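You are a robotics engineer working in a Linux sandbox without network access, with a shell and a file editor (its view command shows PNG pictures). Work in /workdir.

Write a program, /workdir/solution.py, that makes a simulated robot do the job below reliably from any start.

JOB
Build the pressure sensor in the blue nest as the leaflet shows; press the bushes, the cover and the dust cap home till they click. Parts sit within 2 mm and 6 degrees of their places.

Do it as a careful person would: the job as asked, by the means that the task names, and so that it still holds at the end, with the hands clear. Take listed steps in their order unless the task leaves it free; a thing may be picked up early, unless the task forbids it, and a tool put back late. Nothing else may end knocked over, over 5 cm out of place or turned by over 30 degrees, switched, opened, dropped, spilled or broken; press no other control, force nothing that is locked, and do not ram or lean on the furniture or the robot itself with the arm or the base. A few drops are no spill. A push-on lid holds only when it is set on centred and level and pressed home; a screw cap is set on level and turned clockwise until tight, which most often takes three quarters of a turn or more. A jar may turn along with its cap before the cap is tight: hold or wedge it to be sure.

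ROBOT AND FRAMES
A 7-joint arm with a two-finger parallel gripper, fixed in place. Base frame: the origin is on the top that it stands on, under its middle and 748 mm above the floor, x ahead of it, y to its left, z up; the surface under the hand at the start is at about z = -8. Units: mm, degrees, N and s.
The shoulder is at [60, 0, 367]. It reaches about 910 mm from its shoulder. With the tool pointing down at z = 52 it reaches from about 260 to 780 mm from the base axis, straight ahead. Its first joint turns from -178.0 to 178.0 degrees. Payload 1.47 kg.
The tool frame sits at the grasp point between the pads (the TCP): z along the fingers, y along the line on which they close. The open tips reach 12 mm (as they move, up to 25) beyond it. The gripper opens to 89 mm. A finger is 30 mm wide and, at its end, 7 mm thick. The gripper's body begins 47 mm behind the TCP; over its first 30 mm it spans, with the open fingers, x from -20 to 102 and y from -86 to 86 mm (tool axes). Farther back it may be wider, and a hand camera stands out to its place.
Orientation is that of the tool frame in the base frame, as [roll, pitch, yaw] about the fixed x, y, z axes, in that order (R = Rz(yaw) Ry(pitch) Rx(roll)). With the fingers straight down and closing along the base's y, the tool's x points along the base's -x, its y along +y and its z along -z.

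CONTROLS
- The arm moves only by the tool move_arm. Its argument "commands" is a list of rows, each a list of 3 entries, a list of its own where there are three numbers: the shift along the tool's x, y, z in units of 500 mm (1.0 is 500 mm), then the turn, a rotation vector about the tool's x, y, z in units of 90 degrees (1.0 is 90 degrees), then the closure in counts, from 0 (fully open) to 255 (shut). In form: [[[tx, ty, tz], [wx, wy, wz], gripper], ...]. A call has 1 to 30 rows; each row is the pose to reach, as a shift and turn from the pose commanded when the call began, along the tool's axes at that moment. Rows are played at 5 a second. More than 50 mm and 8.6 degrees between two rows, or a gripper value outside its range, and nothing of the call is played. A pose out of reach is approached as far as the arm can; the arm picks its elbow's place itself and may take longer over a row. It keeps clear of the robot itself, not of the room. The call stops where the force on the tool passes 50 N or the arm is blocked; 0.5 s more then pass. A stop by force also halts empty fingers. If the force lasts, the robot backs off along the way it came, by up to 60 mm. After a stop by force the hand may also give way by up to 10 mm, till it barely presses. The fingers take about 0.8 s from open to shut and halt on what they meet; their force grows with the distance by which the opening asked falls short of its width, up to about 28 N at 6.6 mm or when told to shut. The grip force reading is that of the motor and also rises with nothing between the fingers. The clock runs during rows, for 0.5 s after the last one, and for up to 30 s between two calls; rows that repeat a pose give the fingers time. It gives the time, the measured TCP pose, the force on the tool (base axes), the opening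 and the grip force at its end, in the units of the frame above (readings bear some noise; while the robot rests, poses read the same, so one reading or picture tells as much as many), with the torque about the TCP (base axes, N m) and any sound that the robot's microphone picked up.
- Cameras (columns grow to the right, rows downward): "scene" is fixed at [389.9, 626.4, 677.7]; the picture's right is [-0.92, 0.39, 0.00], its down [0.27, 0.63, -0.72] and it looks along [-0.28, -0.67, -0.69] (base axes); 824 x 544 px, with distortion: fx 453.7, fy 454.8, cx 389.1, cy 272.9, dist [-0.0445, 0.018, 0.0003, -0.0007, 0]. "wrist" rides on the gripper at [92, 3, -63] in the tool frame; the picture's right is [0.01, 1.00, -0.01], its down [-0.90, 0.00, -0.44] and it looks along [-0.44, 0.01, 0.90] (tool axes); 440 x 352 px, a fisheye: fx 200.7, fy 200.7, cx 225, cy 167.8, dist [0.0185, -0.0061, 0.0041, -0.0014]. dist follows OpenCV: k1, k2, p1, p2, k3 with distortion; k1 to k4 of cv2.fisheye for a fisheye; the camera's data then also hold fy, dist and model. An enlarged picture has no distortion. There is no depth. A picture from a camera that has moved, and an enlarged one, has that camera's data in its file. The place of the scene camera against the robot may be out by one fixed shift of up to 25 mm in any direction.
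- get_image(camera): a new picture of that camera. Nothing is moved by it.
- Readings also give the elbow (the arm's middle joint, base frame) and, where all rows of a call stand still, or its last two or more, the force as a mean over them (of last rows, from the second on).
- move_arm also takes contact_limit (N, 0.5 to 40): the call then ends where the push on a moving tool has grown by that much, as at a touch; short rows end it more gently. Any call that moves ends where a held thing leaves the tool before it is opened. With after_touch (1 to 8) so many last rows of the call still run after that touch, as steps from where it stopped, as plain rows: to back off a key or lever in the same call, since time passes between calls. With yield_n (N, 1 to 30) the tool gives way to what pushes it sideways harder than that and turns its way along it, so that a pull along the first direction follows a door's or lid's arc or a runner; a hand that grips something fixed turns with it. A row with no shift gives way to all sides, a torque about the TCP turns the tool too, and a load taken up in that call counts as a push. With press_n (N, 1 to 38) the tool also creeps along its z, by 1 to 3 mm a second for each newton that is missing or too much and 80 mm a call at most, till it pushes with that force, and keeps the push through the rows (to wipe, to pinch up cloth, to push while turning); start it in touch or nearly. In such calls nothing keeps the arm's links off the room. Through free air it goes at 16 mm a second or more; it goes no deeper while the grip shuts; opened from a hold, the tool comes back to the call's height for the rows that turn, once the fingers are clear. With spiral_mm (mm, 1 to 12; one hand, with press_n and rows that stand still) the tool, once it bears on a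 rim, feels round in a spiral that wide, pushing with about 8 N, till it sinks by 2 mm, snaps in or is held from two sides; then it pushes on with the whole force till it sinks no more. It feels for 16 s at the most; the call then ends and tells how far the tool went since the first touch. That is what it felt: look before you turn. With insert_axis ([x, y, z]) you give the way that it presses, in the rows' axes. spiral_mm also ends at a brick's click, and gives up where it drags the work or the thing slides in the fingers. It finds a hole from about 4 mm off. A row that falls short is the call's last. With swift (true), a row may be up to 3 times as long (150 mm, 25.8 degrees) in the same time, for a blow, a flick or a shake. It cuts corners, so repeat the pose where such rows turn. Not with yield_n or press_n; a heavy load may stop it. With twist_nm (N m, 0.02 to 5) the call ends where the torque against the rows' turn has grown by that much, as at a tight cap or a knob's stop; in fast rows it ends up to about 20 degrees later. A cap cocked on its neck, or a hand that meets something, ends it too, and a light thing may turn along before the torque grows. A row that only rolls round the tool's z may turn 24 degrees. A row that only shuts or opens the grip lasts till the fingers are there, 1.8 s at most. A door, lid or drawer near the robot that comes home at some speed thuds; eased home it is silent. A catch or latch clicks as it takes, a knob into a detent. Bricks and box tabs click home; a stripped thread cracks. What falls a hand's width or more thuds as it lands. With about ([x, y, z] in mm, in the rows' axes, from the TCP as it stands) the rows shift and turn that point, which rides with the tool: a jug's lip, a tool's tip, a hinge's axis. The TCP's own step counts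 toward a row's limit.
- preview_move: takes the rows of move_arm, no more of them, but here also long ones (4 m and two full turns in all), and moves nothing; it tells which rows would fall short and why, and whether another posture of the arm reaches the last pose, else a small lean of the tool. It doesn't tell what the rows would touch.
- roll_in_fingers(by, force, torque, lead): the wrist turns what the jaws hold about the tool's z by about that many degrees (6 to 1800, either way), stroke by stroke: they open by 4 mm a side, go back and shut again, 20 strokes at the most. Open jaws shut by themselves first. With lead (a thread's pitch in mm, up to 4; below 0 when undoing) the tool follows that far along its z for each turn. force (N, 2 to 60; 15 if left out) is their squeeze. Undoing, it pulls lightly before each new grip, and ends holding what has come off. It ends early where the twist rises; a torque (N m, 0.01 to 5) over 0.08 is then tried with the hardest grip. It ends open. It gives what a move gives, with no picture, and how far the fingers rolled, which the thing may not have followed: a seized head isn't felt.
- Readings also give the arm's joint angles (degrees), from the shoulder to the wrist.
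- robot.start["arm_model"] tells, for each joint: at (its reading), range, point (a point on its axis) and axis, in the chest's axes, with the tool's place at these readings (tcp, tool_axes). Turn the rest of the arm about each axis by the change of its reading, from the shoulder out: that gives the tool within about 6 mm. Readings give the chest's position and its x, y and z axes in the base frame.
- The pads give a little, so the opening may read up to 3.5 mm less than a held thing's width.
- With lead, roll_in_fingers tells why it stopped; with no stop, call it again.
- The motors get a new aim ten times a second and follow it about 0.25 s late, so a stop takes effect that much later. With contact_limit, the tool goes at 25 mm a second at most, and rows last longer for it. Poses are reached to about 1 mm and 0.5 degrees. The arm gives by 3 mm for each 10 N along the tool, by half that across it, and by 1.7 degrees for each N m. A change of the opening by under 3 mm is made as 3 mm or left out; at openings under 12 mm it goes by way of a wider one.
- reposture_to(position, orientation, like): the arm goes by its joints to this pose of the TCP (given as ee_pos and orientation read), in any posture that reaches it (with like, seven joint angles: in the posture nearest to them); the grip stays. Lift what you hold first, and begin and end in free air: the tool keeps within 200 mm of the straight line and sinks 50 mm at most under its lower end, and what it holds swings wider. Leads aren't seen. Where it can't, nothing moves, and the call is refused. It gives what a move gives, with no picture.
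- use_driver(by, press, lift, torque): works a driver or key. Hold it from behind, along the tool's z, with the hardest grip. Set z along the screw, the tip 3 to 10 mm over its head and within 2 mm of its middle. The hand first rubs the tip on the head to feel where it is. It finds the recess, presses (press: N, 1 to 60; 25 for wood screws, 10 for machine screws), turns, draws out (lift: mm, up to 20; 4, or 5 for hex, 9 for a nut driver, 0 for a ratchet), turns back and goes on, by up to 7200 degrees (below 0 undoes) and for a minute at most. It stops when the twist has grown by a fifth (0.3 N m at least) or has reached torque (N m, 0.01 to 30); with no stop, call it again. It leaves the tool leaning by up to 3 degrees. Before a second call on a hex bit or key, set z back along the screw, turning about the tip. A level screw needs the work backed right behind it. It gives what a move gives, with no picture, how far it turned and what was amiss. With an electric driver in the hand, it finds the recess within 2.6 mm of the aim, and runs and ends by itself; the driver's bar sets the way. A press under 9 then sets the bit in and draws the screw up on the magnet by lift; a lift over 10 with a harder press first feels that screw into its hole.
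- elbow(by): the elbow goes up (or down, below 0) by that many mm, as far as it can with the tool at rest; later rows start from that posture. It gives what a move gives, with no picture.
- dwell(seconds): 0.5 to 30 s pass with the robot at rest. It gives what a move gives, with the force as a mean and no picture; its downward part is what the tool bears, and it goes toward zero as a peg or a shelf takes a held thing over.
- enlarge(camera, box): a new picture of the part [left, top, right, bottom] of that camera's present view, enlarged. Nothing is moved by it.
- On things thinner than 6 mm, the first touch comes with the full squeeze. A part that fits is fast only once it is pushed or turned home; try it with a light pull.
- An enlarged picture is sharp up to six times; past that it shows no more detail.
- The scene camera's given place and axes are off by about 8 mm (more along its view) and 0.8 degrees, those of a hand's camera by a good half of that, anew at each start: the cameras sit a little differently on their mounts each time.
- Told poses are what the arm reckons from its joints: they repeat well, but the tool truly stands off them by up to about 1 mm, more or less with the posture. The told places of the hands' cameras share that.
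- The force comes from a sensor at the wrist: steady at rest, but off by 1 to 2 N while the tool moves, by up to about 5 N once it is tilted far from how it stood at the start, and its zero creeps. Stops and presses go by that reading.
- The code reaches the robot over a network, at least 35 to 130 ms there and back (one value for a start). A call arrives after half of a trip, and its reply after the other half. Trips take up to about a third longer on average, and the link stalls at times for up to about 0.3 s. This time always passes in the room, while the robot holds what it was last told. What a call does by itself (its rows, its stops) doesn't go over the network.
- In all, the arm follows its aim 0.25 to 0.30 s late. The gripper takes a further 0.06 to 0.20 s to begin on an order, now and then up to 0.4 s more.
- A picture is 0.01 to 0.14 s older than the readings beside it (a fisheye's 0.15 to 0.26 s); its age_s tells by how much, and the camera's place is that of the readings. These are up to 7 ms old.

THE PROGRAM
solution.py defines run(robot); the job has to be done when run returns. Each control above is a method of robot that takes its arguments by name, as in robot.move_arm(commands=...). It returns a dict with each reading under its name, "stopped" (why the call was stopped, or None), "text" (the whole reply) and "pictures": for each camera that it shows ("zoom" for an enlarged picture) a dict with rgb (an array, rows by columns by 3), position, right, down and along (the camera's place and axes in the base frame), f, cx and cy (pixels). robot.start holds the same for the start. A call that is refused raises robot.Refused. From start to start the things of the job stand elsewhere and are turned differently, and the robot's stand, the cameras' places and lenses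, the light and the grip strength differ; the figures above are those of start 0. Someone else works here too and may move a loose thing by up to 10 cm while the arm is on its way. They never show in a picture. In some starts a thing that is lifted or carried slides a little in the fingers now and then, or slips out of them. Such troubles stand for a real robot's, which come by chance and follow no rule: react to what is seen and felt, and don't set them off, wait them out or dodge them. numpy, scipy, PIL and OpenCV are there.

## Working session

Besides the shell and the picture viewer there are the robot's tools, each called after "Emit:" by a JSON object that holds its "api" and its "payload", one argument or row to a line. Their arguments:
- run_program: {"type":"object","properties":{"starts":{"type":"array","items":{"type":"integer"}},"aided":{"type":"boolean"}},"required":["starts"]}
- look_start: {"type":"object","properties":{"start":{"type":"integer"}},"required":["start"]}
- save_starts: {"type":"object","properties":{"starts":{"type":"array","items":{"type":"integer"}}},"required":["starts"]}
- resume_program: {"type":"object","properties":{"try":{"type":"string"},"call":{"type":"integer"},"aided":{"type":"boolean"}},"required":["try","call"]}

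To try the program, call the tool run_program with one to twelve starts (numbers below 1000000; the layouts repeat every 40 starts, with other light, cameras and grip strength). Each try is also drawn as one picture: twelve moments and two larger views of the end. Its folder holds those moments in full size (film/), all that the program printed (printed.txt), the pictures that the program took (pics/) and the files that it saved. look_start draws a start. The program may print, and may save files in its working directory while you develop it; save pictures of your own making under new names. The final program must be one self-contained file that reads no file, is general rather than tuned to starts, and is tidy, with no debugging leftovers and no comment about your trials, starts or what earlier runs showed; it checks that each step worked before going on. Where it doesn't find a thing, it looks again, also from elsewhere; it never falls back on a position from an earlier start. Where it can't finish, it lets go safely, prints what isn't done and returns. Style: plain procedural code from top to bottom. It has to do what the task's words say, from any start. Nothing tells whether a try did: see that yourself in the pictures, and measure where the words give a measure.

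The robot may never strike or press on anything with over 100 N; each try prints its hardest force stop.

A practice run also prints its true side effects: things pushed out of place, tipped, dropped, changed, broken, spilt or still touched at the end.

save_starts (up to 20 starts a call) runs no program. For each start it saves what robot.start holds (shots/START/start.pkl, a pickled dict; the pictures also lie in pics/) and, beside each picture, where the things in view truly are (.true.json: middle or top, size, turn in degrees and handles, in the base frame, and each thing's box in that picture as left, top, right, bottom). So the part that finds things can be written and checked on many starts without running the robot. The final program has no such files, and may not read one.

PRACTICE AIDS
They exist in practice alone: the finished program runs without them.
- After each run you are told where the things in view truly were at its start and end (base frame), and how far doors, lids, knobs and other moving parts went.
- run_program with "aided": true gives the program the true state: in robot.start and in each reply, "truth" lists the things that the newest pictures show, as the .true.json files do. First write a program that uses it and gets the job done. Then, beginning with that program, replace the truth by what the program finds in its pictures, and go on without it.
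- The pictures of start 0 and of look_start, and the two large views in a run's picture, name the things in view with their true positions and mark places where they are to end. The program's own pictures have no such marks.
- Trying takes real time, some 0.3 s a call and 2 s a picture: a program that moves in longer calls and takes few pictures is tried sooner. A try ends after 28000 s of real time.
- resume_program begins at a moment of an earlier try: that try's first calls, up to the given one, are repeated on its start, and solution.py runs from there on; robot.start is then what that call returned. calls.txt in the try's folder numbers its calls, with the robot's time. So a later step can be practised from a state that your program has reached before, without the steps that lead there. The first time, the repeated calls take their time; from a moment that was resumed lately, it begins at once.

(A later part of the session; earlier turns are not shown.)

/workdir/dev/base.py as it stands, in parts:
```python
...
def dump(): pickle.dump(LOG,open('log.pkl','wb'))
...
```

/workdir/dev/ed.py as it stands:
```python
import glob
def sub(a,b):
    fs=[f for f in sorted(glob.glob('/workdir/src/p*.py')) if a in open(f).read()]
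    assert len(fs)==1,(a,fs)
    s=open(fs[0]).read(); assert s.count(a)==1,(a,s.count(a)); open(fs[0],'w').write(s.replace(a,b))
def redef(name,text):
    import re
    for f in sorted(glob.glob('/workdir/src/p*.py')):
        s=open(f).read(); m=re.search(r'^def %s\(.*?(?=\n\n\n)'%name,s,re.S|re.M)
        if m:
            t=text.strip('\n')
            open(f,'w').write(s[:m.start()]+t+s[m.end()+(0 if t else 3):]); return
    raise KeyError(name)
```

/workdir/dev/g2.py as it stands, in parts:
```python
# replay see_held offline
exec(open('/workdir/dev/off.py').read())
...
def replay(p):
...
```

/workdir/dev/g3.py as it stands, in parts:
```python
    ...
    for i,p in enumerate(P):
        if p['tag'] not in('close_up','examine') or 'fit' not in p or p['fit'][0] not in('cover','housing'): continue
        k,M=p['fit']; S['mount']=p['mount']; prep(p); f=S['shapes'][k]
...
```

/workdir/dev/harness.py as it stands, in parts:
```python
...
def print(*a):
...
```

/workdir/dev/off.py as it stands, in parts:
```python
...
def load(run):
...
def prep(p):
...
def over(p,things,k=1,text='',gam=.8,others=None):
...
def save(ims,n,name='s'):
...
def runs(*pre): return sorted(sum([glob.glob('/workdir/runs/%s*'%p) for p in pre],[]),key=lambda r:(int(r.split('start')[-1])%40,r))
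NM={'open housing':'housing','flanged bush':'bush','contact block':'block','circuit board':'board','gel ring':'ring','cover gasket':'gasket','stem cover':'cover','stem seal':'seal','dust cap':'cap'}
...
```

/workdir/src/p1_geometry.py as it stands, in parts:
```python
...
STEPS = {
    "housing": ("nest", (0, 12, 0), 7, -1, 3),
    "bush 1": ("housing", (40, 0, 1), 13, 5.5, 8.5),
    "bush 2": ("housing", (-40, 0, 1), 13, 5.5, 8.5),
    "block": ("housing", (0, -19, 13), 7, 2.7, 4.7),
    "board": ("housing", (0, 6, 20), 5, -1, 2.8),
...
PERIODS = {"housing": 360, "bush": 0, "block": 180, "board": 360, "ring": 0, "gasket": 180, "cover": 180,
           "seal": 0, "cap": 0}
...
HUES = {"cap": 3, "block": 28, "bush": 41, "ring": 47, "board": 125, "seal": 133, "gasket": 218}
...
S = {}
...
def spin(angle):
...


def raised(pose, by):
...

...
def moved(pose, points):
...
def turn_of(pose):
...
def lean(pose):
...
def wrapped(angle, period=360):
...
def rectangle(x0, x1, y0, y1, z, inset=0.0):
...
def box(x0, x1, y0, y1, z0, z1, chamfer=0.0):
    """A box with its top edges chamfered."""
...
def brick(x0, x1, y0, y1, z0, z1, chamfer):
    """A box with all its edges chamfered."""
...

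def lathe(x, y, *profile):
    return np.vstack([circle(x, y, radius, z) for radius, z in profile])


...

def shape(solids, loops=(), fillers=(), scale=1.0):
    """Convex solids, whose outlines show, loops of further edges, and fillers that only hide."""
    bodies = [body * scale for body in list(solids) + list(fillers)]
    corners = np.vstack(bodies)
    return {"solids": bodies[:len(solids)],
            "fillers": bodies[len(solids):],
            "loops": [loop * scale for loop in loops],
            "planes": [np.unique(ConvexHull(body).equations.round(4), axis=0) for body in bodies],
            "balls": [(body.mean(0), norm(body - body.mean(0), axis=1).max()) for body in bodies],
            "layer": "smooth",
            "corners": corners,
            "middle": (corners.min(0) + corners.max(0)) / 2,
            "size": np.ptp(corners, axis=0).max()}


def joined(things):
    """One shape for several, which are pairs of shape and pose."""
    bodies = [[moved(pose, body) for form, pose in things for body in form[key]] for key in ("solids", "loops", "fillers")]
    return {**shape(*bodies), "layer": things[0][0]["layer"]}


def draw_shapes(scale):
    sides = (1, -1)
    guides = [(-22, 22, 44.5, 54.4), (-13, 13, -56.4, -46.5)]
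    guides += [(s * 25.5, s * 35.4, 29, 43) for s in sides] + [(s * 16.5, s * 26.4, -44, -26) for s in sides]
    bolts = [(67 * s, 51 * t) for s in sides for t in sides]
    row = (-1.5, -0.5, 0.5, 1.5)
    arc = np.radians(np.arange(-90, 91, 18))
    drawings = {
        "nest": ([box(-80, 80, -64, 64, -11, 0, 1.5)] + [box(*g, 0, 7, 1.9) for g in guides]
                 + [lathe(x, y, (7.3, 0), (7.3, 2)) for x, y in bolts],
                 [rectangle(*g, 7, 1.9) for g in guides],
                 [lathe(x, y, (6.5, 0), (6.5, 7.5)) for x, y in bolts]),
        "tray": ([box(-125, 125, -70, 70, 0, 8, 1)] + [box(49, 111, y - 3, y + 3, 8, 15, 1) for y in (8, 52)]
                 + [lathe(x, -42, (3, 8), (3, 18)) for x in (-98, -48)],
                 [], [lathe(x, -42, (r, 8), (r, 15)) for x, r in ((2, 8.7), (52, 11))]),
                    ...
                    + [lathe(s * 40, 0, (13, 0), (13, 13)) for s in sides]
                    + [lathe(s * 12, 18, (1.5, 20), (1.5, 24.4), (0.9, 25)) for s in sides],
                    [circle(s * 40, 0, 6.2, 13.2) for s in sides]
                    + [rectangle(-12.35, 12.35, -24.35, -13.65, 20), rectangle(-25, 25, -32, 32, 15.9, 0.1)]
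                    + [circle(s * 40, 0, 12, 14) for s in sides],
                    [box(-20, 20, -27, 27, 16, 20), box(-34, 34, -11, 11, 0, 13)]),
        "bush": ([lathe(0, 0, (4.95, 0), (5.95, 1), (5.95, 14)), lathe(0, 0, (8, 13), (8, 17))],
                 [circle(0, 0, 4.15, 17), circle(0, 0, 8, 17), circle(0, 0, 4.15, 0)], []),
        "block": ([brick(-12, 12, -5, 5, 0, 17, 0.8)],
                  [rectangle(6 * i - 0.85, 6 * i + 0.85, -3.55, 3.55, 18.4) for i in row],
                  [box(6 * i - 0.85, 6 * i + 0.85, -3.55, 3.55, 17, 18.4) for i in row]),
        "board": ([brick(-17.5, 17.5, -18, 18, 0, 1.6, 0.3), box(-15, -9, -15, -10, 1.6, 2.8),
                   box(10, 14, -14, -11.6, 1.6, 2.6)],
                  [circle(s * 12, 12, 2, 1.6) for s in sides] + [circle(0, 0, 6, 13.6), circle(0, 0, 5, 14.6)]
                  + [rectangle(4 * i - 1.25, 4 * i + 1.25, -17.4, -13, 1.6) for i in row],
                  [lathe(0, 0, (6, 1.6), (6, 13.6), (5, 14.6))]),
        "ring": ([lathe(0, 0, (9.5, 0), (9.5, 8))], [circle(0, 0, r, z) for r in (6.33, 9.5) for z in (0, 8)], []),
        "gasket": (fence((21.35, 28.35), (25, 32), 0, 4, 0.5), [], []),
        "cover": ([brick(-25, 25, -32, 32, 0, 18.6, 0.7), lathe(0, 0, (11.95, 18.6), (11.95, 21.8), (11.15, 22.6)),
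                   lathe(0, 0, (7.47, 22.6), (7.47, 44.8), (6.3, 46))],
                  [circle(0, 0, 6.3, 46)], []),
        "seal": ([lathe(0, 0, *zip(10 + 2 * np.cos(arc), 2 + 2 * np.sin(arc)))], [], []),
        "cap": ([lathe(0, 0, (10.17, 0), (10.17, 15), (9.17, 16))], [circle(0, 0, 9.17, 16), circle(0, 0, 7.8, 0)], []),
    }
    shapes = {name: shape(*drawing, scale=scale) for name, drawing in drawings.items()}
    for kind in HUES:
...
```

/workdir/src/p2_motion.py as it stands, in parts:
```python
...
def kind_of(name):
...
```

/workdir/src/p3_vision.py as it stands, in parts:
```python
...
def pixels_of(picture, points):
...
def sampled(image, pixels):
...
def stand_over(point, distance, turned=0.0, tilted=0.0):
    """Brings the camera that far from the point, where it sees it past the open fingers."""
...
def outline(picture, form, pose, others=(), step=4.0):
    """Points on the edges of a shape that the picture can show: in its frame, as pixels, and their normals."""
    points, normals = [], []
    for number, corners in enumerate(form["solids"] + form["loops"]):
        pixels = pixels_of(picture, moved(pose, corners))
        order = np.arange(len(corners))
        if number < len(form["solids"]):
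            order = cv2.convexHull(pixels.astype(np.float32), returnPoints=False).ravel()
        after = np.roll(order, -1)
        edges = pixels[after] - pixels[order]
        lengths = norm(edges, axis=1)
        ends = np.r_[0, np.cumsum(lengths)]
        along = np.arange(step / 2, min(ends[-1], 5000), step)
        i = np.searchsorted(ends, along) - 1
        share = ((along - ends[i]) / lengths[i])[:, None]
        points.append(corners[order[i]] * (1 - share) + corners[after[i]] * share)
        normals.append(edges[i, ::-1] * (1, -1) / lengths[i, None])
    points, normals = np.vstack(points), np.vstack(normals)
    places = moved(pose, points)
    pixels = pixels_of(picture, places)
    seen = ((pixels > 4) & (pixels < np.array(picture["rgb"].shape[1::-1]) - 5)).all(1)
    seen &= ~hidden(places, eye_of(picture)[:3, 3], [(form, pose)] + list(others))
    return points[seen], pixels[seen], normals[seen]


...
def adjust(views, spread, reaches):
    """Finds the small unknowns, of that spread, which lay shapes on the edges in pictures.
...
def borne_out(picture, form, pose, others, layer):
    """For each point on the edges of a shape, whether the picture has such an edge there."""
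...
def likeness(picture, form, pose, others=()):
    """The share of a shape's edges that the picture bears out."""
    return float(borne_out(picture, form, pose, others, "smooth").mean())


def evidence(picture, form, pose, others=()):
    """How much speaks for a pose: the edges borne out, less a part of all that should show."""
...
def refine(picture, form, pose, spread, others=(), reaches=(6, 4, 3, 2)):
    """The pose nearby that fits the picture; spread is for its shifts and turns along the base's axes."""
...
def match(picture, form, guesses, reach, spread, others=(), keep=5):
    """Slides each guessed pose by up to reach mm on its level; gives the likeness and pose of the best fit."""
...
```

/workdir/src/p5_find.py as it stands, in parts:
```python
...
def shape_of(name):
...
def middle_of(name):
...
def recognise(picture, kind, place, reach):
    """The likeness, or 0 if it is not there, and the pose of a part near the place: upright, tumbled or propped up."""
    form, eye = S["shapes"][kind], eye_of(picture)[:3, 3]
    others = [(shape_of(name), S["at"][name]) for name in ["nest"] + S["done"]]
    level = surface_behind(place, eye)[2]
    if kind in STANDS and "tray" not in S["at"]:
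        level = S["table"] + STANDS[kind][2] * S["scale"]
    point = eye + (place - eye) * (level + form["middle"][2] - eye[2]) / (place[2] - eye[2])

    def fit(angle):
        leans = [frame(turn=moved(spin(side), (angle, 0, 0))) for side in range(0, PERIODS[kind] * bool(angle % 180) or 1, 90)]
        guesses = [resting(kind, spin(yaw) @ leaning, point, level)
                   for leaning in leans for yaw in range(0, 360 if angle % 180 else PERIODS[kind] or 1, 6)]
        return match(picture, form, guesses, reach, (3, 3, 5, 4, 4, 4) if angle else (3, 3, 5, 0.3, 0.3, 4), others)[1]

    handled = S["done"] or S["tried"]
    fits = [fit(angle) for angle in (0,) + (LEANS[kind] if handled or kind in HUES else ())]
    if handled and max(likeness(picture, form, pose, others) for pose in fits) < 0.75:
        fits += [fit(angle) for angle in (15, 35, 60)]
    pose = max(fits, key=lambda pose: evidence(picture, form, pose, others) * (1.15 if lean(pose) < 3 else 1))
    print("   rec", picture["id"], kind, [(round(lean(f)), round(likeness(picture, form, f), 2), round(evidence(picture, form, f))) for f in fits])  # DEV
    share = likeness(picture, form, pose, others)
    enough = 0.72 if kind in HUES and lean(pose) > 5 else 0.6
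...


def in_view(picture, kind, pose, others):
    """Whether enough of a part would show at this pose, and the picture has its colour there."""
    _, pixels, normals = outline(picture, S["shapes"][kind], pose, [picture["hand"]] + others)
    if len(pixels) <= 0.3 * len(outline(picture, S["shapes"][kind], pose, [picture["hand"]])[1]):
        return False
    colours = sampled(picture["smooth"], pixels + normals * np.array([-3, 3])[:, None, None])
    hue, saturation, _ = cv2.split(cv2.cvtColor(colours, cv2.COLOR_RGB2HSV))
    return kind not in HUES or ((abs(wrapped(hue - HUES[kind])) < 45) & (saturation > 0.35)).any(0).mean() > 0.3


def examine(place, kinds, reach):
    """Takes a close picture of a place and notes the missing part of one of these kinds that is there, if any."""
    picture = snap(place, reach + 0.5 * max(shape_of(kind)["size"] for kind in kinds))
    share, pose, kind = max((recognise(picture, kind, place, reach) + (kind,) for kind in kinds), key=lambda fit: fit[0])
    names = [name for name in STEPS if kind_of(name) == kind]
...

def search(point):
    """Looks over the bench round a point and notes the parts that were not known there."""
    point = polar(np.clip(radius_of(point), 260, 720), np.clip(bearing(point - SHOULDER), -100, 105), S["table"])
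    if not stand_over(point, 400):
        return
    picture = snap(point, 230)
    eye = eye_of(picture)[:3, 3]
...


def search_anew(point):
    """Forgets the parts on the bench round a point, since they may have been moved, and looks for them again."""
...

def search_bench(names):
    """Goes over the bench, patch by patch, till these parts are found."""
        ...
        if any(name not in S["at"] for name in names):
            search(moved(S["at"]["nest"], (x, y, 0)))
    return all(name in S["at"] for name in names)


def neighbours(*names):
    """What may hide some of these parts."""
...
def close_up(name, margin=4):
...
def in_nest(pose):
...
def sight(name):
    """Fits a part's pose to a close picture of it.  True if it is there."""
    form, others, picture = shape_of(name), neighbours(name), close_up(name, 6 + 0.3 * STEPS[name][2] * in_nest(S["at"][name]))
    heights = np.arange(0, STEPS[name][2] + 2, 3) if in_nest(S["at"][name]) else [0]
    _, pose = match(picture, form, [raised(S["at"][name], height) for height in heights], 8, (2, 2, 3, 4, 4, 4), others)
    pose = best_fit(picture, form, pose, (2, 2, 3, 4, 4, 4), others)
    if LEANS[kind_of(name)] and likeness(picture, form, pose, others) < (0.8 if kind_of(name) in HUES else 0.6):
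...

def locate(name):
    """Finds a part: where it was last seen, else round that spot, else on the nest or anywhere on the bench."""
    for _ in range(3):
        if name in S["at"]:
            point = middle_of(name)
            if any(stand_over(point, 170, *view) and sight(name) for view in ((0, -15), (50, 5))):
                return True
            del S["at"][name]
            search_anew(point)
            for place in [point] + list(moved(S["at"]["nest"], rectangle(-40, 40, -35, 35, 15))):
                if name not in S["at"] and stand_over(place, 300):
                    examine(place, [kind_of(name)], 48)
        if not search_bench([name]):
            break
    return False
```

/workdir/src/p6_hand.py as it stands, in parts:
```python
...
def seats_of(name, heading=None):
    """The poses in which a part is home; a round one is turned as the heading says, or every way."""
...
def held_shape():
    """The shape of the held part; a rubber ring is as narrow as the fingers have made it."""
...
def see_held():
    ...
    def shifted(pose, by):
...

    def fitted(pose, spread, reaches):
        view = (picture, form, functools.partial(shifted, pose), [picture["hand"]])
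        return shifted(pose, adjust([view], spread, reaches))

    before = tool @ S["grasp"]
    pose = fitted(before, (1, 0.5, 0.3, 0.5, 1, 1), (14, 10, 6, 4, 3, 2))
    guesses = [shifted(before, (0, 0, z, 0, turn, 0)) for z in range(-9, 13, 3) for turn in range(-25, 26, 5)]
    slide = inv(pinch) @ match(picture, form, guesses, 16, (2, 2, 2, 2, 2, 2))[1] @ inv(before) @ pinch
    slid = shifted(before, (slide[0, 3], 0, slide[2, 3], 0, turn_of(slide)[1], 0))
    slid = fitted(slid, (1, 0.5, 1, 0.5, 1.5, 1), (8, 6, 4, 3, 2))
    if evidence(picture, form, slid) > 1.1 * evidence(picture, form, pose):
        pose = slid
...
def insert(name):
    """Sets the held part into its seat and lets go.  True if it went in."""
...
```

```bash
cd /workdir && cat > /tmp/e2.py <<'E'
exec(open('/workdir/dev/ed.py').read())
redef('in_view','''
def in_view(picture, kind, pose, others):
    """Whether enough of a part would show at this pose, and the picture has its colour there."""
    form = S["shapes"][kind]
    _, pixels, normals = outline(picture, form, pose, [picture["hand"]] + others)
    if len(pixels) <= 0.3 * len(outline(picture, form, pose, [picture["hand"]])[1]):
        return False
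    inward = pixels_of(picture, moved(pose, form["middle"])) - pixels
    probes = pixels + np.array([-3 * normals, 3 * normals] if kind in HUES else [0.15 * inward, 0.4 * inward])
    hue, saturation, value = cv2.split(cv2.cvtColor(sampled(picture["smooth"], probes), cv2.COLOR_RGB2HSV))
    if kind in HUES:
        return ((abs(wrapped(hue - HUES[kind])) < 45) & (saturation > 0.35)).any(0).mean() > 0.3
    return ((saturation < 0.5) | (value < 0.04)).mean() > 0.65
''')
sub('''    def fitted(pose, spread, reaches):
        view = (picture, form, functools.partial(shifted, pose), [picture["hand"]])
        return shifted(pose, adjust([view], spread, reaches))

    before = tool @ S["grasp"]
    pose = fitted(before, (1, 0.5, 0.3, 0.5, 1, 1), (14, 10, 6, 4, 3, 2))
''','''    def fitted(pose, spread, reaches):
        view = (picture, form, functools.partial(shifted, pose), [picture["hand"]])
        return shifted(pose, adjust([view], spread, reaches))

    def best_near(pose, spread):
        fits = [fitted(shifted(pose, (0, y, 0, 0, 0, 0)), spread, (4, 3, 2)) for y in (-1, -0.5, 0, 0.5, 1)]
        return max(fits + [fitted(pose, spread, (14, 10, 6, 4, 3, 2))], key=lambda fit: evidence(picture, form, fit))

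    before = tool @ S["grasp"]
    pose = best_near(before, (1, 0.5, 0.3, 0.5, 1, 1))
''')
sub('''    slid = shifted(before, (slide[0, 3], 0, slide[2, 3], 0, turn_of(slide)[1], 0))
    slid = fitted(slid, (1, 0.5, 1, 0.5, 1.5, 1), (8, 6, 4, 3, 2))
''','''    slid = best_near(shifted(before, (slide[0, 3], 0, slide[2, 3], 0, turn_of(slide)[1], 0)), (1, 0.5, 1, 0.5, 1.5, 1))
    picture["both"] = [(fit, evidence(picture, form, fit)) for fit in (pose, slid)]  # DEV
''')
E
python3 /tmp/e2.py; cat > dev/g4.py <<'E'
__name__='x'
exec(open('/workdir/dev/g2.py').read())
_p=print; print=lambda *a:0
R=[]
for r in runs(*sys.argv[2:]):
    P=load(r); prev=None
    for i,p in enumerate(P):
        if p['tag']=='close_up': prev=None
        if p['tag']!='see_held' or 'fit' not in p or prev: continue
        prev=1
        k=kind_of(p['held']); ts=[t for t in p['truth'] or [] if NM.get(t['name'])==k]
        if not ts: continue
        mid=S['shapes'][k]['middle']; T=p['tool']; t=min(ts,key=lambda t:norm(t['centre']-T[:3,3])); tr=moved(inv(T),t['centre'])
        replay(p)
        e=lambda M: moved(inv(T)@M,mid)-tr
        R.append((r[14:],i,k,-e(T@p['grasp']),e(p['fit'][1]),[(e(M),v,lean(M)) for M,v in p['both']],t['tilt']))
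        for q in('smooth','tint','smooth field','tint field'): p.pop(q,None)
pickle.dump(R,open(sys.argv[1],'wb'))
E
(timeout 570 python3 dev/g4.py /tmp/ha.pkl 041 042 & timeout 570 python3 dev/g4.py /tmp/hb.pkl 044 045; wait); ls -la /tmp/h?.pkl
```

```text
-rw-r--r-- 1 agent agent 56079 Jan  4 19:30 /tmp/ha.pkl
-rw-r--r-- 1 agent agent 56753 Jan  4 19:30 /tmp/hb.pkl
```

```bash
cd /workdir && cat > dev/g5.py <<'E'
import pickle,numpy as np
from numpy.linalg import norm
np.set_printoptions(suppress=True,precision=1)
R=pickle.load(open('/tmp/ha.pkl','rb'))+pickle.load(open('/tmp/hb.pkl','rb')); print(len(R))
for r,i,k,sl,old,((e0,v0,l0),(e1,v1,l1)),t in sorted(R,key=lambda x:x[2]):
    if (v1>1.04*v0 and norm(e1-e0)>1.2) or norm(e0)>2.2: print(r,i,k,'stay',e0,round(v0),round(l0),'| slid',e1,round(v1),round(l1),'| T',t,'ratio %.2f'%(v1/v0),'GOOD' if norm(e1)<norm(e0) else 'bad')
E
python3 dev/g5.py
```

```text
342
042_start101 50 block stay [-1.2  0.7  0.7] 259 1 | slid [-4.8  1.2  5. ] 276 2 | T 0 ratio 1.07 bad
042_start107 56 block stay [ 0.5  0.3 -2. ] 217 88 | slid [-0.9  0.  -0.6] 270 90 | T 90 ratio 1.24 GOOD
042_start110 123 block stay [-2.1 -0.2  1.5] 34 90 | slid [ 3.5 -0.  -3.4] 128 84 | T 170 ratio 3.82 bad
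042_start110 226 block stay [ 1.8 -0.7 -5.1] 27 3 | slid [-17.6  -0.1   9.6] 201 10 | T 92 ratio 7.43 bad
042_start110 231 block stay [ 0.5  0.3 -0.1] 200 1 | slid [-1.3  0.4  3.5] 254 10 | T 1 ratio 1.27 bad
042_start110 236 block stay [ 0.3  1.  -1.4] 47 1 | slid [-0.   1.2  0.4] 292 0 | T 0 ratio 6.19 GOOD
045_start127 50 block stay [-0.1 -0.7  0.4] 262 0 | slid [-4.  -1.   4.8] 280 2 | T 0 ratio 1.07 bad
045_start127 65 block stay [-0.3  0.2  1.8] 201 2 | slid [-0.2  0.2  0.3] 361 2 | T 2 ratio 1.79 GOOD
045_start127 129 block stay [-1.7 -0.4 -2. ] 33 9 | slid [-0.5 -0.3  0.7] 401 5 | T 5 ratio 11.99 GOOD
044_start142 108 block stay [-2.  -1.4  0.5] 135 161 | slid [-9.  -1.6  9.5] 143 164 | T 18 ratio 1.06 bad
045_start146 60 block stay [ 0.5 -0.2 -0.5] 149 1 | slid [-6.  -0.8  7.3] 221 4 | T 0 ratio 1.48 bad
044_start151 119 block stay [-0.1 -0.2 -1. ] 118 106 | slid [-12.8   0.2  10.2] 178 113 | T 108 ratio 1.50 bad
044_start142 43 bush stay [ 1.5  0.2 -2.2] 240 6 | slid [ 0.7  0.1 -1.3] 376 3 | T 3 ratio 1.57 GOOD
044_start142 65 bush stay [ 1.7  0.6 -1.6] 297 155 | slid [-1.5 -1.3  2.1] 246 155 | T 157 ratio 0.83 bad
045_start113 41 bush stay [ 1.  -0.4 -2. ] 274 8 | slid [ 0.5 -0.3 -0.9] 355 9 | T 6 ratio 1.29 GOOD
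045_start114 104 cap stay [ 2.   0.3 -1.4] 170 6 | slid [ 0.5  0.3 -0.3] 368 5 | T 5 ratio 2.16 GOOD
042_start107 120 cover stay [ 2.3 -1.1 -3.4] 20 2 | slid [-0.  -1.2  0.1] 107 1 | T 0 ratio 5.41 GOOD
041_start91 75 gasket stay [-1.   0.9  0. ] 310 0 | slid [ 1.6  0.5 -2.8] 340 2 | T 0 ratio 1.10 bad
042_start110 259 gasket stay [-0.5  2.   1.4] 375 1 | slid [-0.5  2.   1.4] 376 1 | T 0 ratio 1.00 GOOD
045_start128 77 gasket stay [0.8 0.1 0. ] 238 0 | slid [-0.4  1.1  2.4] 263 2 | T 0 ratio 1.11 bad
045_start140 26 housing stay [-0.7 26.5 -0.1] 167 1 | slid [-0.9 26.5  0.1] 170 0 | T 0 ratio 1.02 GOOD
041_start97 64 ring stay [ 1.1  1.8 -0.8] 495 0 | slid [ 1.1  1.8 -0.8] 494 0 | T 0 ratio 1.00 bad
041_start94 90 seal stay [-2.2  0.   0.6] 141 1 | slid [-2.3  0.   0.6] 139 1 | T 2 ratio 0.99 bad
042_start102 107 seal stay [-2.4 -0.8  1.4] 138 1 | slid [-2.2 -0.8  1.2] 140 1 | T 3 ratio 1.01 GOOD
```

```bash
cd /workdir && cat > dev/g6.py <<'E'
__name__='x'
exec(open('/workdir/dev/g2.py').read())
ims=[]
for a in sys.argv[1:]:
    r,i=a.split(':'); P=load(runs(r)[0]); p=P[int(i)]; replay(p); f=held_shape()
    for M,v in p['both']: ims.append(over(p,[(f,M)],1,'%s %d %s'%(a,v,((inv(p['tool'])@M)[:3,3]-p['grasp'][:3,3]).round(1)),others=[p['hand']]))
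save(ims,4)
E
python3 dev/g6.py 045_start146:60 044_start151:119 042_start110:231 042_start101:50
```

```text
  held 60 [-6.2  -1.16  7.69  0.15 -3.57  0.1 ] 0.74
  held 119 [-13.84   0.26  10.29  -0.3    4.84   0.25] 0.86
  held 231 [-3.15  1.25  2.11  0.33 10.18 -0.96] 0.93
  held 50 [-0.14  0.84  0.34  0.39  0.22 -0.01] 0.76
```

View /workdir/view/s.png

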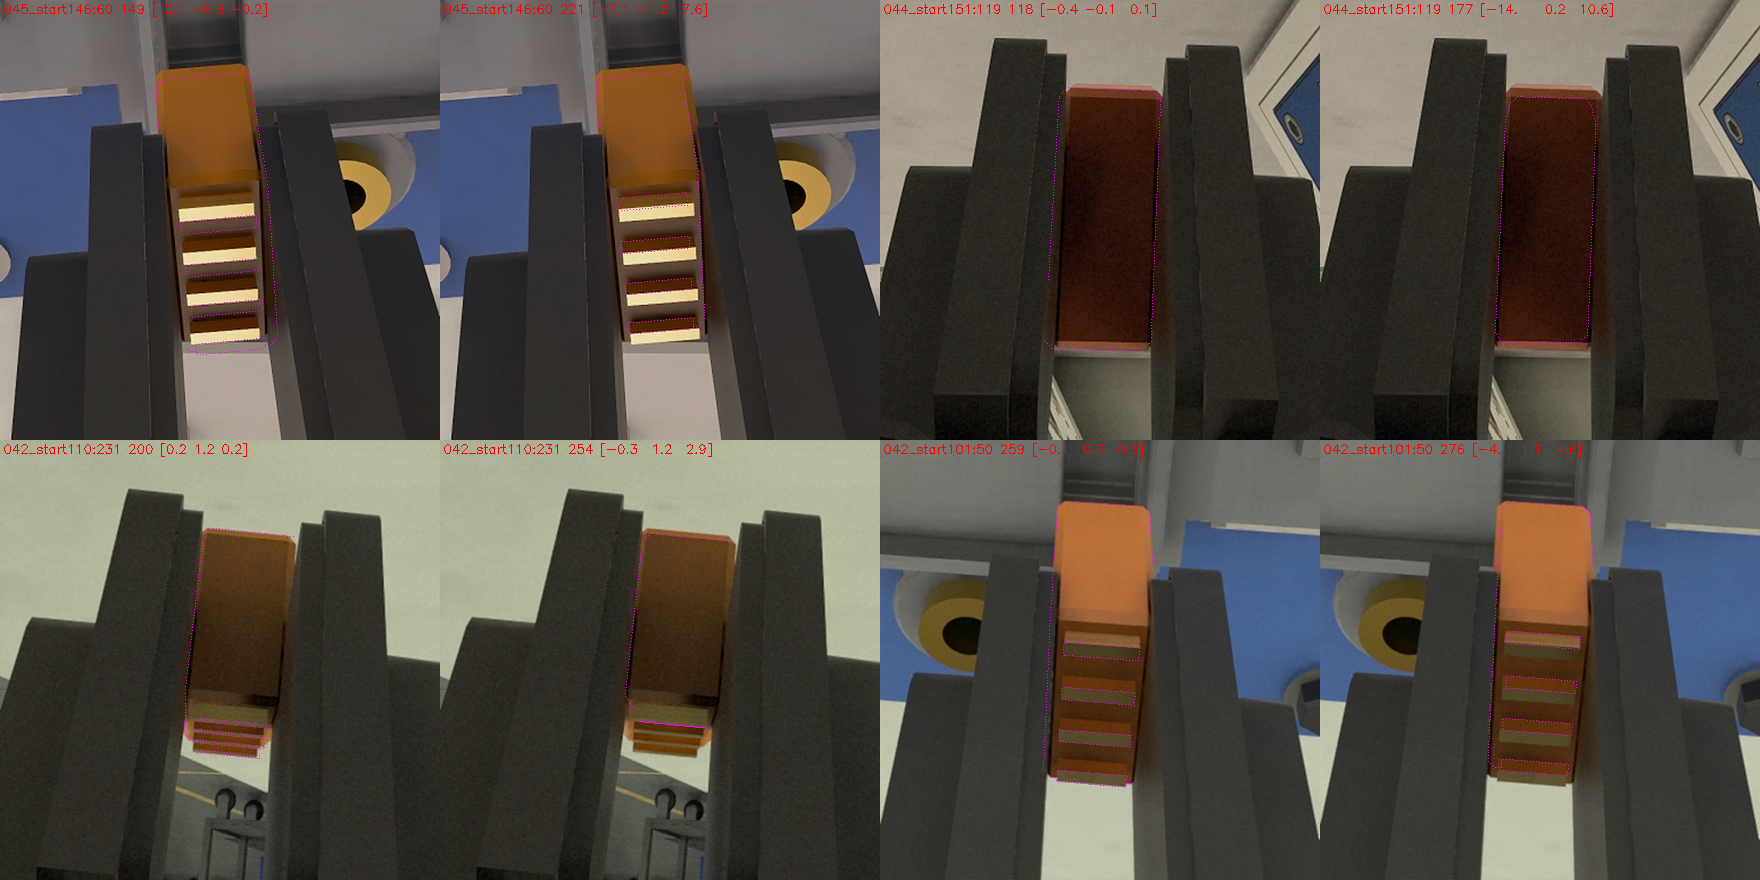

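```bash
cd /workdir && cat > /tmp/e3.py <<'E'
exec(open('/workdir/dev/ed.py').read())
sub('''def lathe(x, y, *profile):''','''def faces_of(solid):
    """The six flat faces of a brick, as loops."""
    faces = [solid[solid[:, axis] == end(solid[:, axis])] for axis in range(3) for end in (min, max)]
    return [np.unique(face, axis=0)[[0, 1, 3, 2]] for face in faces]


def lathe(x, y, *profile):''')
sub('''        "block": ([brick(-12, 12, -5, 5, 0, 17, 0.8)],
                  [rectangle(6 * i - 0.85, 6 * i + 0.85, -3.55, 3.55, 18.4) for i in row],
                  [box(6 * i - 0.85, 6 * i + 0.85, -3.55, 3.55, 17, 18.4) for i in row]),
''','''        "block": ([block], faces_of(block) + [rectangle(*contact, z) for contact in contacts for z in (17, 18.4)],
                  [box(*contact, 17, 18.4) for contact in contacts]),
''')
sub('''    arc = np.radians(''','''    block = brick(-12, 12, -5, 5, 0, 17, 0.8)
    contacts = [(6 * i - 0.85, 6 * i + 0.85, -3.55, 3.55) for i in row]
    arc = np.radians(''')
sub('''        fits = [fitted(shifted(pose, (0, y, 0, 0, 0, 0)), spread, (4, 3, 2)) for y in (-1, -0.5, 0, 0.5, 1)]
''','''        fits = [fitted(shifted(pose, (x, y, 0, 0, 0, 0)), spread, (4, 3, 2))
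                for x in (-1.2, 0, 1.2) for y in (-0.8, 0, 0.8)]
''')
E
python3 /tmp/e3.py; python3 dev/g6.py 045_start146:60 044_start151:119 042_start110:231 042_start101:50 045_start127:50 042_start107:56
cat > dev/g7.py <<'E'
# likeness of logged block fits under the present drawing
exec(open('/workdir/dev/off.py').read())
import re
R=[]
for r in runs(*sys.argv[1:]):
    P=load(r); T=open(r+'/trace.txt').read()
    for i,p in enumerate(P):
        if p['tag'] not in('close_up','examine') or 'fit' not in p or p['fit'][0]!='block': continue
        k,M=p['fit']; S['mount']=p['mount']; S['at']=p['at']; prep(p); f=S['shapes'][k]
        old=float(re.search(r'see \[%d\] (\S+)'%i,T).group(1))
        if old<.6: continue
        o=neighbours('block'); M=refine(p,f,M,(1,1,1,1,1,1),o,(3,2))
        R.append((p['tag'],in_nest(M),lean(M)>5,old,likeness(p,f,M,o)))
import collections
G=collections.defaultdict(list)
for x in R: G[x[:3]].append(x[3:])
for k,v in G.items(): print(k,len(v),np.percentile(v,[0,5,25,50],0).T.round(2).tolist())
E
python3 dev/g7.py 041 042 044 045
```

```text
  held 60 [ 0.71 -0.96  0.57 -0.14  0.22 -0.09] 0.82
  held 119 [-0.42  0.81  0.16 -0.18 -0.12  0.34] 0.77
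  held 231 [ 0.14  0.91  0.26  0.76 -0.06 -0.59] 0.63
  held 50 [-0.07  0.83  0.28  0.53  0.21  0.1 ] 0.75
  held 50 [ 0.03 -0.38 -0.13 -0.04  0.23  0.13] 0.77
  held 56 [ 0.49 -0.75  1.17  0.16  0.23  0.62] 0.78
('examine', np.False_, np.False_) 51 [[0.61, 0.76, 0.88, 0.94], [0.63, 0.69, 0.75, 0.79]]
('close_up', np.False_, np.False_) 84 [[0.89, 0.91, 0.94, 0.97], [0.71, 0.75, 0.8, 0.82]]
('close_up', np.True_, np.False_) 40 [[0.94, 0.94, 0.95, 0.96], [0.67, 0.67, 0.68, 0.78]]
('close_up', np.True_, np.True_) 6 [[0.95, 0.95, 0.95, 0.96], [0.82, 0.82, 0.83, 0.84]]
('examine', np.False_, np.True_) 22 [[0.75, 0.75, 0.79, 0.86], [0.48, 0.5, 0.7, 0.75]]
('close_up', np.False_, np.True_) 34 [[0.6, 0.61, 0.71, 0.92], [0.38, 0.45, 0.64, 0.83]]
('examine', np.True_, np.False_) 1 [[0.88, 0.88, 0.88, 0.88], [0.69, 0.69, 0.69, 0.69]]
```

View /workdir/view/s.png

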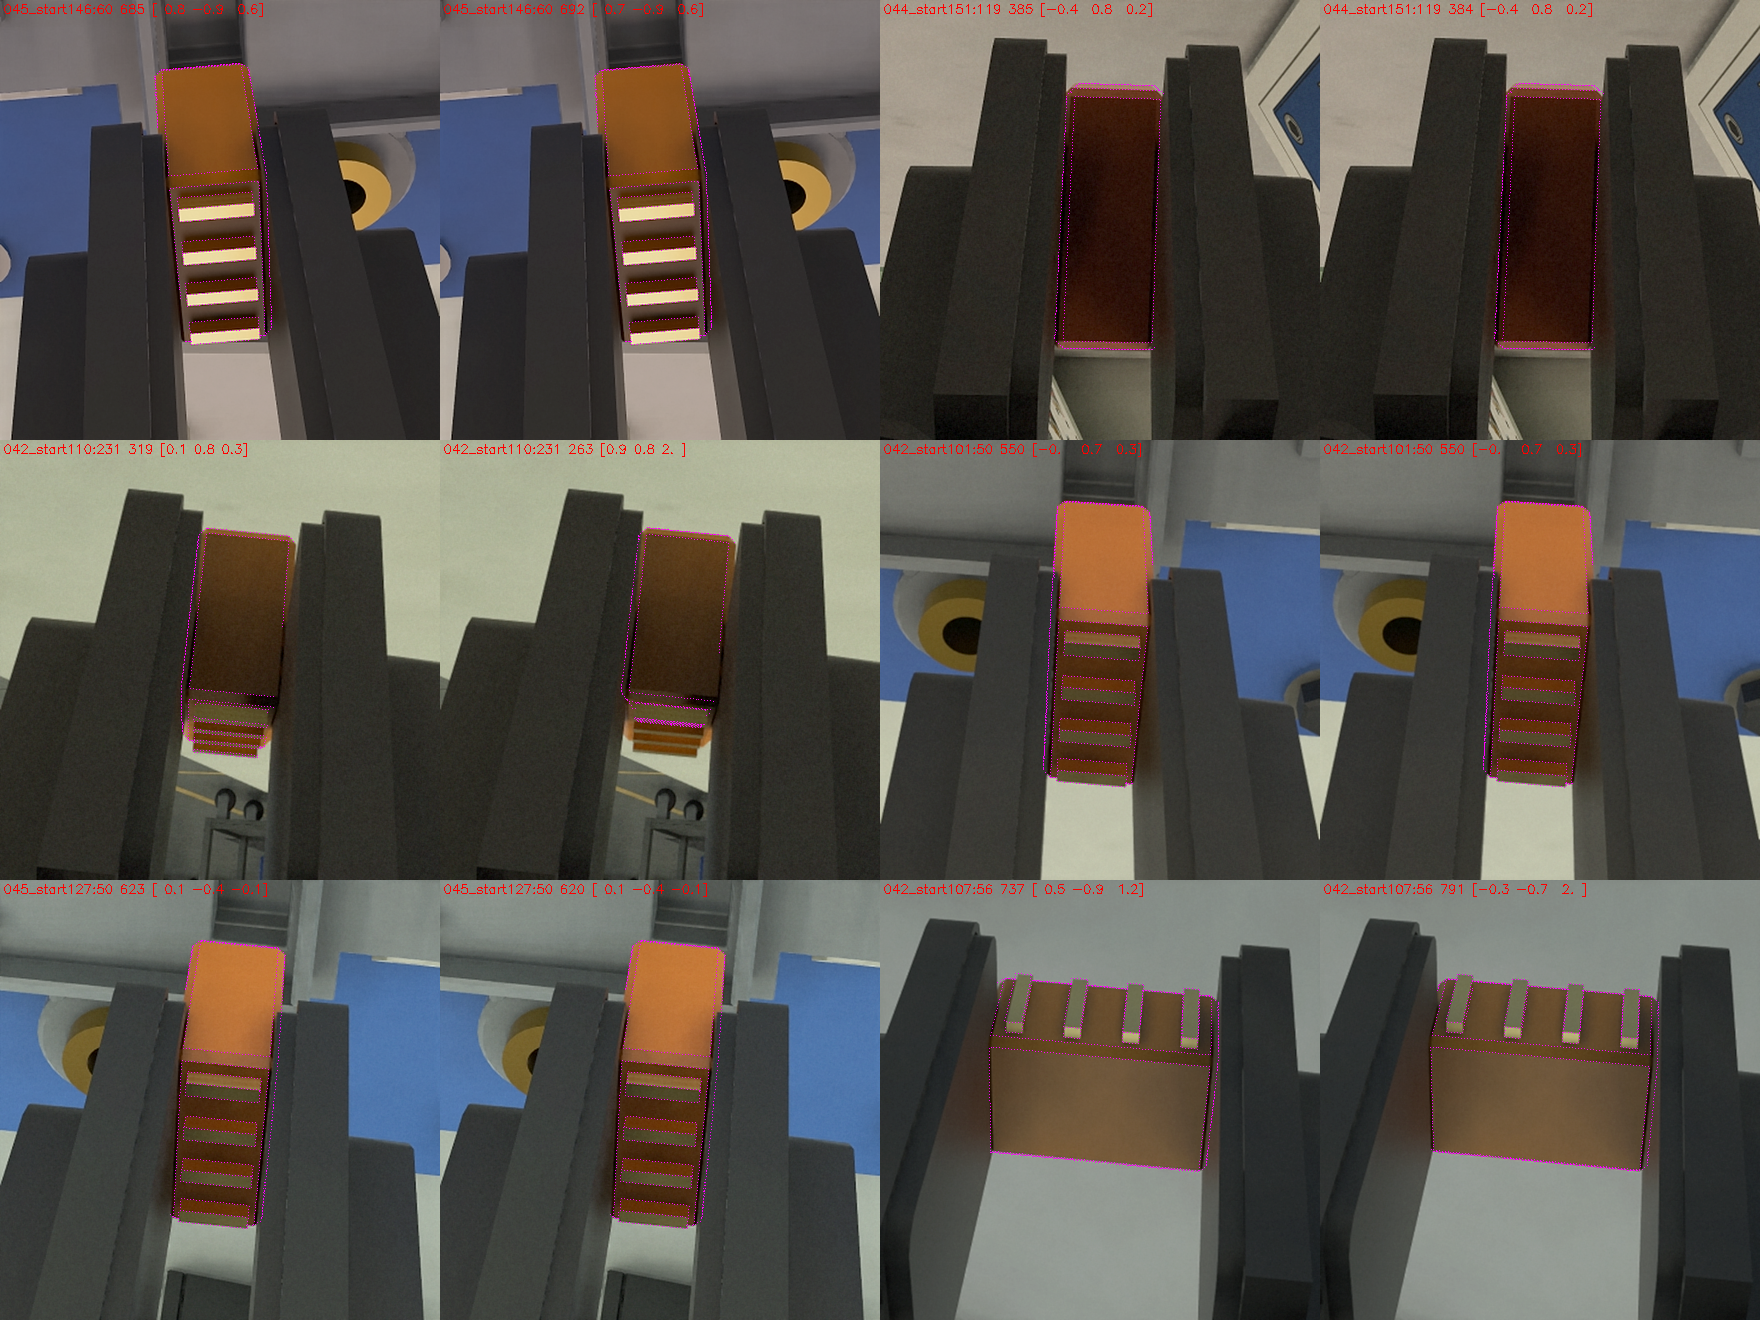

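```bash
cd /workdir && cat > /tmp/e4.py <<'E'
exec(open('/workdir/dev/ed.py').read())
sub('''def shape(solids, loops=(), fillers=(), scale=1.0):
    """Convex solids, whose outlines show, loops of further edges, and fillers that only hide."""''','''def shape(solids, loops=(), fillers=(), creases=(), scale=1.0):
    """Convex solids, whose outlines show, loops of further edges, fillers that only hide, and loops that may show."""''')
sub('''            "loops": [loop * scale for loop in loops],
''','''            "loops": [loop * scale for loop in loops],
            "creases": [loop * scale for loop in creases],
''')
sub('''    bodies = [[moved(pose, body) for form, pose in things for body in form[key]] for key in ("solids", "loops", "fillers")]
''','''    bodies = [[moved(pose, body) for form, pose in things for body in form[key]]
              for key in ("solids", "loops", "fillers", "creases")]
''')
sub('''        "block": ([block], faces_of(block) + [rectangle(*contact, z) for contact in contacts for z in (17, 18.4)],
                  [box(*contact, 17, 18.4) for contact in contacts]),
''','''        "block": ([block], [rectangle(*contact, 18.4) for contact in contacts],
                  [box(*contact, 17, 18.4) for contact in contacts],
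                  faces_of(block) + [rectangle(*contact, 17) for contact in contacts]),
''')
sub('enumerate(form["solids"] + form["loops"])','enumerate(form["solids"] + form["loops"] + form["creases"])')
sub('''    """The share of a shape's edges that the picture bears out."""
    return float(borne_out(picture, form, pose, others, "smooth").mean())''','''    """The share of a shape's plain edges that the picture bears out."""
    return float(borne_out(picture, {**form, "creases": []}, pose, others, "smooth").mean())''')
sub('slid) > 1.1 * evidence','slid) > 1.15 * evidence')
sub('''    form, others, picture = shape_of(name), neighbours(name), close_up(name, 6 + 0.3 * STEPS[name][2] * in_nest(S["at"][name]))
    heights = np.arange(0, STEPS[name][2] + 2, 3) if in_nest(S["at"][name]) else [0]
    _, pose = match(picture, form, [raised(S["at"][name], height) for height in heights], 8, (2, 2, 3, 4, 4, 4), others)
''','''    form, others, entry = shape_of(name), neighbours(name), STEPS[name][2] * in_nest(S["at"][name])
    picture = close_up(name, 6 + 0.3 * entry)
    guesses = [raised(S["at"][name], height) @ spin(turn) for height in np.arange(0, entry + 2, 3)
               for turn in range(0, PERIODS[kind_of(name)] or 1, 90)]
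    _, pose = match(picture, form, guesses, 8, (2, 2, 3, 4, 4, 4), others)
''')
sub('''    point = eye + (place - eye) * (level + form["middle"][2] - eye[2]) / (place[2] - eye[2])
''','''    point = eye + (place - eye) * np.clip((level + form["middle"][2] - eye[2]) / (place[2] - eye[2]), 0.7, 1.4)
''')
redef('locate','''
def locate(name):
    """Finds a part: where it was last seen, else round that spot, else on the nest or anywhere on the bench."""
    for turned in (0, 0, 60, -60, 0):
        places = [seats_of(name)[0][:3, 3]] + list(moved(S["at"]["nest"], rectangle(-50, 50, -40, 40, 5)))
        if name in S["at"]:
            places.insert(0, middle_of(name))
            if any(stand_over(places[0], 170, *view) and sight(name) for view in ((turned, -15), (turned + 50, 5))):
                return True
            del S["at"][name]
            search_anew(places[0])
        for place in places:
            if name not in S["at"] and stand_over(place, 300, turned):
                examine(place, [kind_of(name)], 48)
        search_bench([name], turned)
    return False
''')
sub('def search(point):','def search(point, turned=0):')
sub('if not stand_over(point, 400):','if not stand_over(point, 400, turned):')
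sub('def search_bench(names):','def search_bench(names, turned=0):')
sub('search(moved(S["at"]["nest"], (x, y, 0)))','search(moved(S["at"]["nest"], (x, y, 0)), turned)')
sub('for turned in (0, 0, 60, -60, 0):','for turned in (0, 30, -60, 90, 0):')
E
python3 /tmp/e4.py; cat > dev/g8.py <<'E'
# replay sight offline: g8.py kinds runs...
exec(open('/workdir/dev/off.py').read())
import re
_p=print; print=lambda *a:0
def report(name,ps,sh): ps[0]['share']=sh
n=0
for r in runs(*sys.argv[2:]):
    P=load(r); T=open(r+'/trace.txt').read()
    for i,p in enumerate(P):
        if p['tag']!='close_up' or 'fit' not in p or kind_of(p['fit'][0]) not in sys.argv[1].split(','): continue
        name,old=p['fit']; k=kind_of(name); prep(p); names=list(STEPS)
        S.update(mount=p['mount'],at=dict(p['at']),done=names[:names.index(name)],tried=[],seated=False,tool=p['tool'])
        snap=lambda *a:p
        ok=sight(name); M=S['at'][name]; n+=1
        osh=float(re.search(r'see \[%d\] (\S+)'%i,T).group(1))
        ts=[t for t in p['truth'] or [] if NM.get(t['name'])==k]; mid=shape_of(k)['middle']
        e=lambda M: min([norm(t['centre']-moved(M,mid)) for t in ts]+[99])
        tl=ts[0]['tilt'] if ts else -1
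        if ok and (e(M)>2.8 or abs(lean(M)-tl)>6) or (not ok and osh>.5) or ok and e(old)>2.8: _p(r[14:],i,k,'ok' if ok else 'no','%.2f/%.2f'%(p['share'],osh),'err %.1f/%.1f'%(e(M),e(old)),'lean %d/%d T%d'%(lean(M),lean(old),tl),flush=True)
        for q in('smooth','tint','smooth field','tint field'): p.pop(q,None)
_p(n)
E
(timeout 570 python3 dev/g8.py block 042 044 045 > /tmp/a.txt 2>&1 & timeout 570 python3 dev/g8.py housing,board,cover,gasket 045 > /tmp/b.txt 2>&1; wait); cat /tmp/a.txt /tmp/b.txt
```

```text
045_start127 121 block no 0.00/0.79 err 17.6/33.0 lean 177/88 T90
042_start110 70 block ok 0.74/0.50 err 99.0/99.0 lean 176/78 T-1
042_start110 86 block ok 1.00/0.49 err 99.0/99.0 lean 179/93 T-1
042_start110 87 block ok 0.99/0.61 err 99.0/99.0 lean 179/90 T-1
042_start110 88 block ok 0.96/0.43 err 99.0/99.0 lean 179/90 T-1
042_start110 103 block ok 1.00/0.47 err 99.0/99.0 lean 179/94 T-1
042_start110 104 block ok 0.74/0.59 err 99.0/99.0 lean 176/92 T-1
042_start110 121 block ok 0.74/0.62 err 99.0/99.0 lean 176/89 T-1
042_start110 122 block ok 0.86/0.76 err 99.0/99.0 lean 179/100 T-1
042_start110 133 block no 0.39/0.54 err 5.4/3.7 lean 73/81 T180
042_start110 134 block ok 0.98/0.36 err 1.9/3.7 lean 179/81 T180
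042_start110 155 block ok 0.74/0.61 err 12.8/4.1 lean 176/96 T180
042_start110 187 block ok 1.00/0.37 err 0.8/3.2 lean 179/93 T180
042_start110 188 block ok 0.74/0.60 err 13.1/2.9 lean 176/95 T180
042_start110 189 block ok 0.87/0.49 err 0.9/2.9 lean 179/95 T180
042_start110 200 block ok 0.74/0.60 err 13.2/3.8 lean 176/94 T180
042_start110 211 block ok 1.00/0.37 err 0.5/2.9 lean 179/93 T180
042_start110 212 block ok 0.74/0.61 err 13.3/4.7 lean 176/93 T180
042_start110 224 block ok 0.74/0.61 err 13.3/6.0 lean 176/92 T180
044_start151 116 block ok 1.00/1.00 err 99.0/99.0 lean 179/179 T-1
044_start151 117 block ok 1.00/1.00 err 99.0/99.0 lean 179/179 T-1
044_start151 118 block ok 0.99/0.98 err 99.0/99.0 lean 177/179 T-1
174
045_start128 83 gasket ok 0.61/0.61 err 7.3/7.3 lean 1/1 T4
045_start140 24 housing ok 0.79/0.65 err 1.1/26.8 lean 0/0 T0
045_start140 25 housing ok 0.72/0.59 err 0.9/26.4 lean 0/0 T0
045_start114 77 gasket ok 0.81/0.81 err 3.2/0.5 lean 1/0 T0
045_start115 88 cover no 0.28/0.65 err 99.0/99.0 lean 0/133 T0
045_start117 101 gasket ok 0.66/0.66 err 7.4/7.4 lean 9/9 T13
197
```

```bash
cd /workdir && cat > /tmp/e5.py <<'E'
exec(open('/workdir/dev/ed.py').read())
sub('''(25, 32), 0, 4, 0.5), [], []),''','''(25, 32), 0, 4, 0.5), [], [],
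                   [rectangle(-25, 25, -32, 32, 3.8, inset) for inset in (0.2, 3.45)]),''')
E
python3 /tmp/e5.py; cat > dev/g9.py <<'E'
# replay sight on single pictures
exec(open('/workdir/dev/off.py').read())
def report(name,ps,sh): ps[0]['share']=sh
ims=[]
for a in sys.argv[1:]:
    r,i=a.split(':'); P=load(runs(r)[0]); p=P[int(i)]
    name,old=p['fit']; k=kind_of(name); prep(p); names=list(STEPS)
    S.update(mount=p['mount'],at=dict(p['at']),done=names[:names.index(name)],tried=[],seated=False,tool=p['tool'])
    snap=lambda *a:p
    ok=sight(name); M=S['at'][name]
    ts=[t for t in p['truth'] or [] if NM.get(t['name'])==k]
    ims.append(over(p,[(shape_of(k),M)],1,'%s %s %.2f %s'%(a,ok,p['share'],[(moved(M,shape_of(k)['middle'])-t['centre']).round(1).tolist() for t in ts]),others=[p['hand']]+neighbours(name)))
save(ims,min(4,len(ims)))
E
python3 dev/g9.py 045_start128:83 045_start114:77 045_start117:101 045_start117:104 042_start110:155 042_start110:133 045_start127:121 045_start117:98
```

```text
   rec 155 block [(3, 0.33, 2), (98, 0.32, 50), (176, 0.74, 369), (5, 0.44, 227), (37, 0.24, -25), (67, 0.38, 79)]
   rec 133 block [(0, 0.26, -118), (88, 0.36, -17), (175, 0.63, 235), (11, 0.23, -114), (31, 0.17, -118), (66, 0.19, -83)]
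   rec 121 block [(0, 0.12, -229), (91, 0.21, 12), (169, 0.42, 129), (14, 0.27, -109), (37, 0.14, -326), (64, 0.17, -260)]
```

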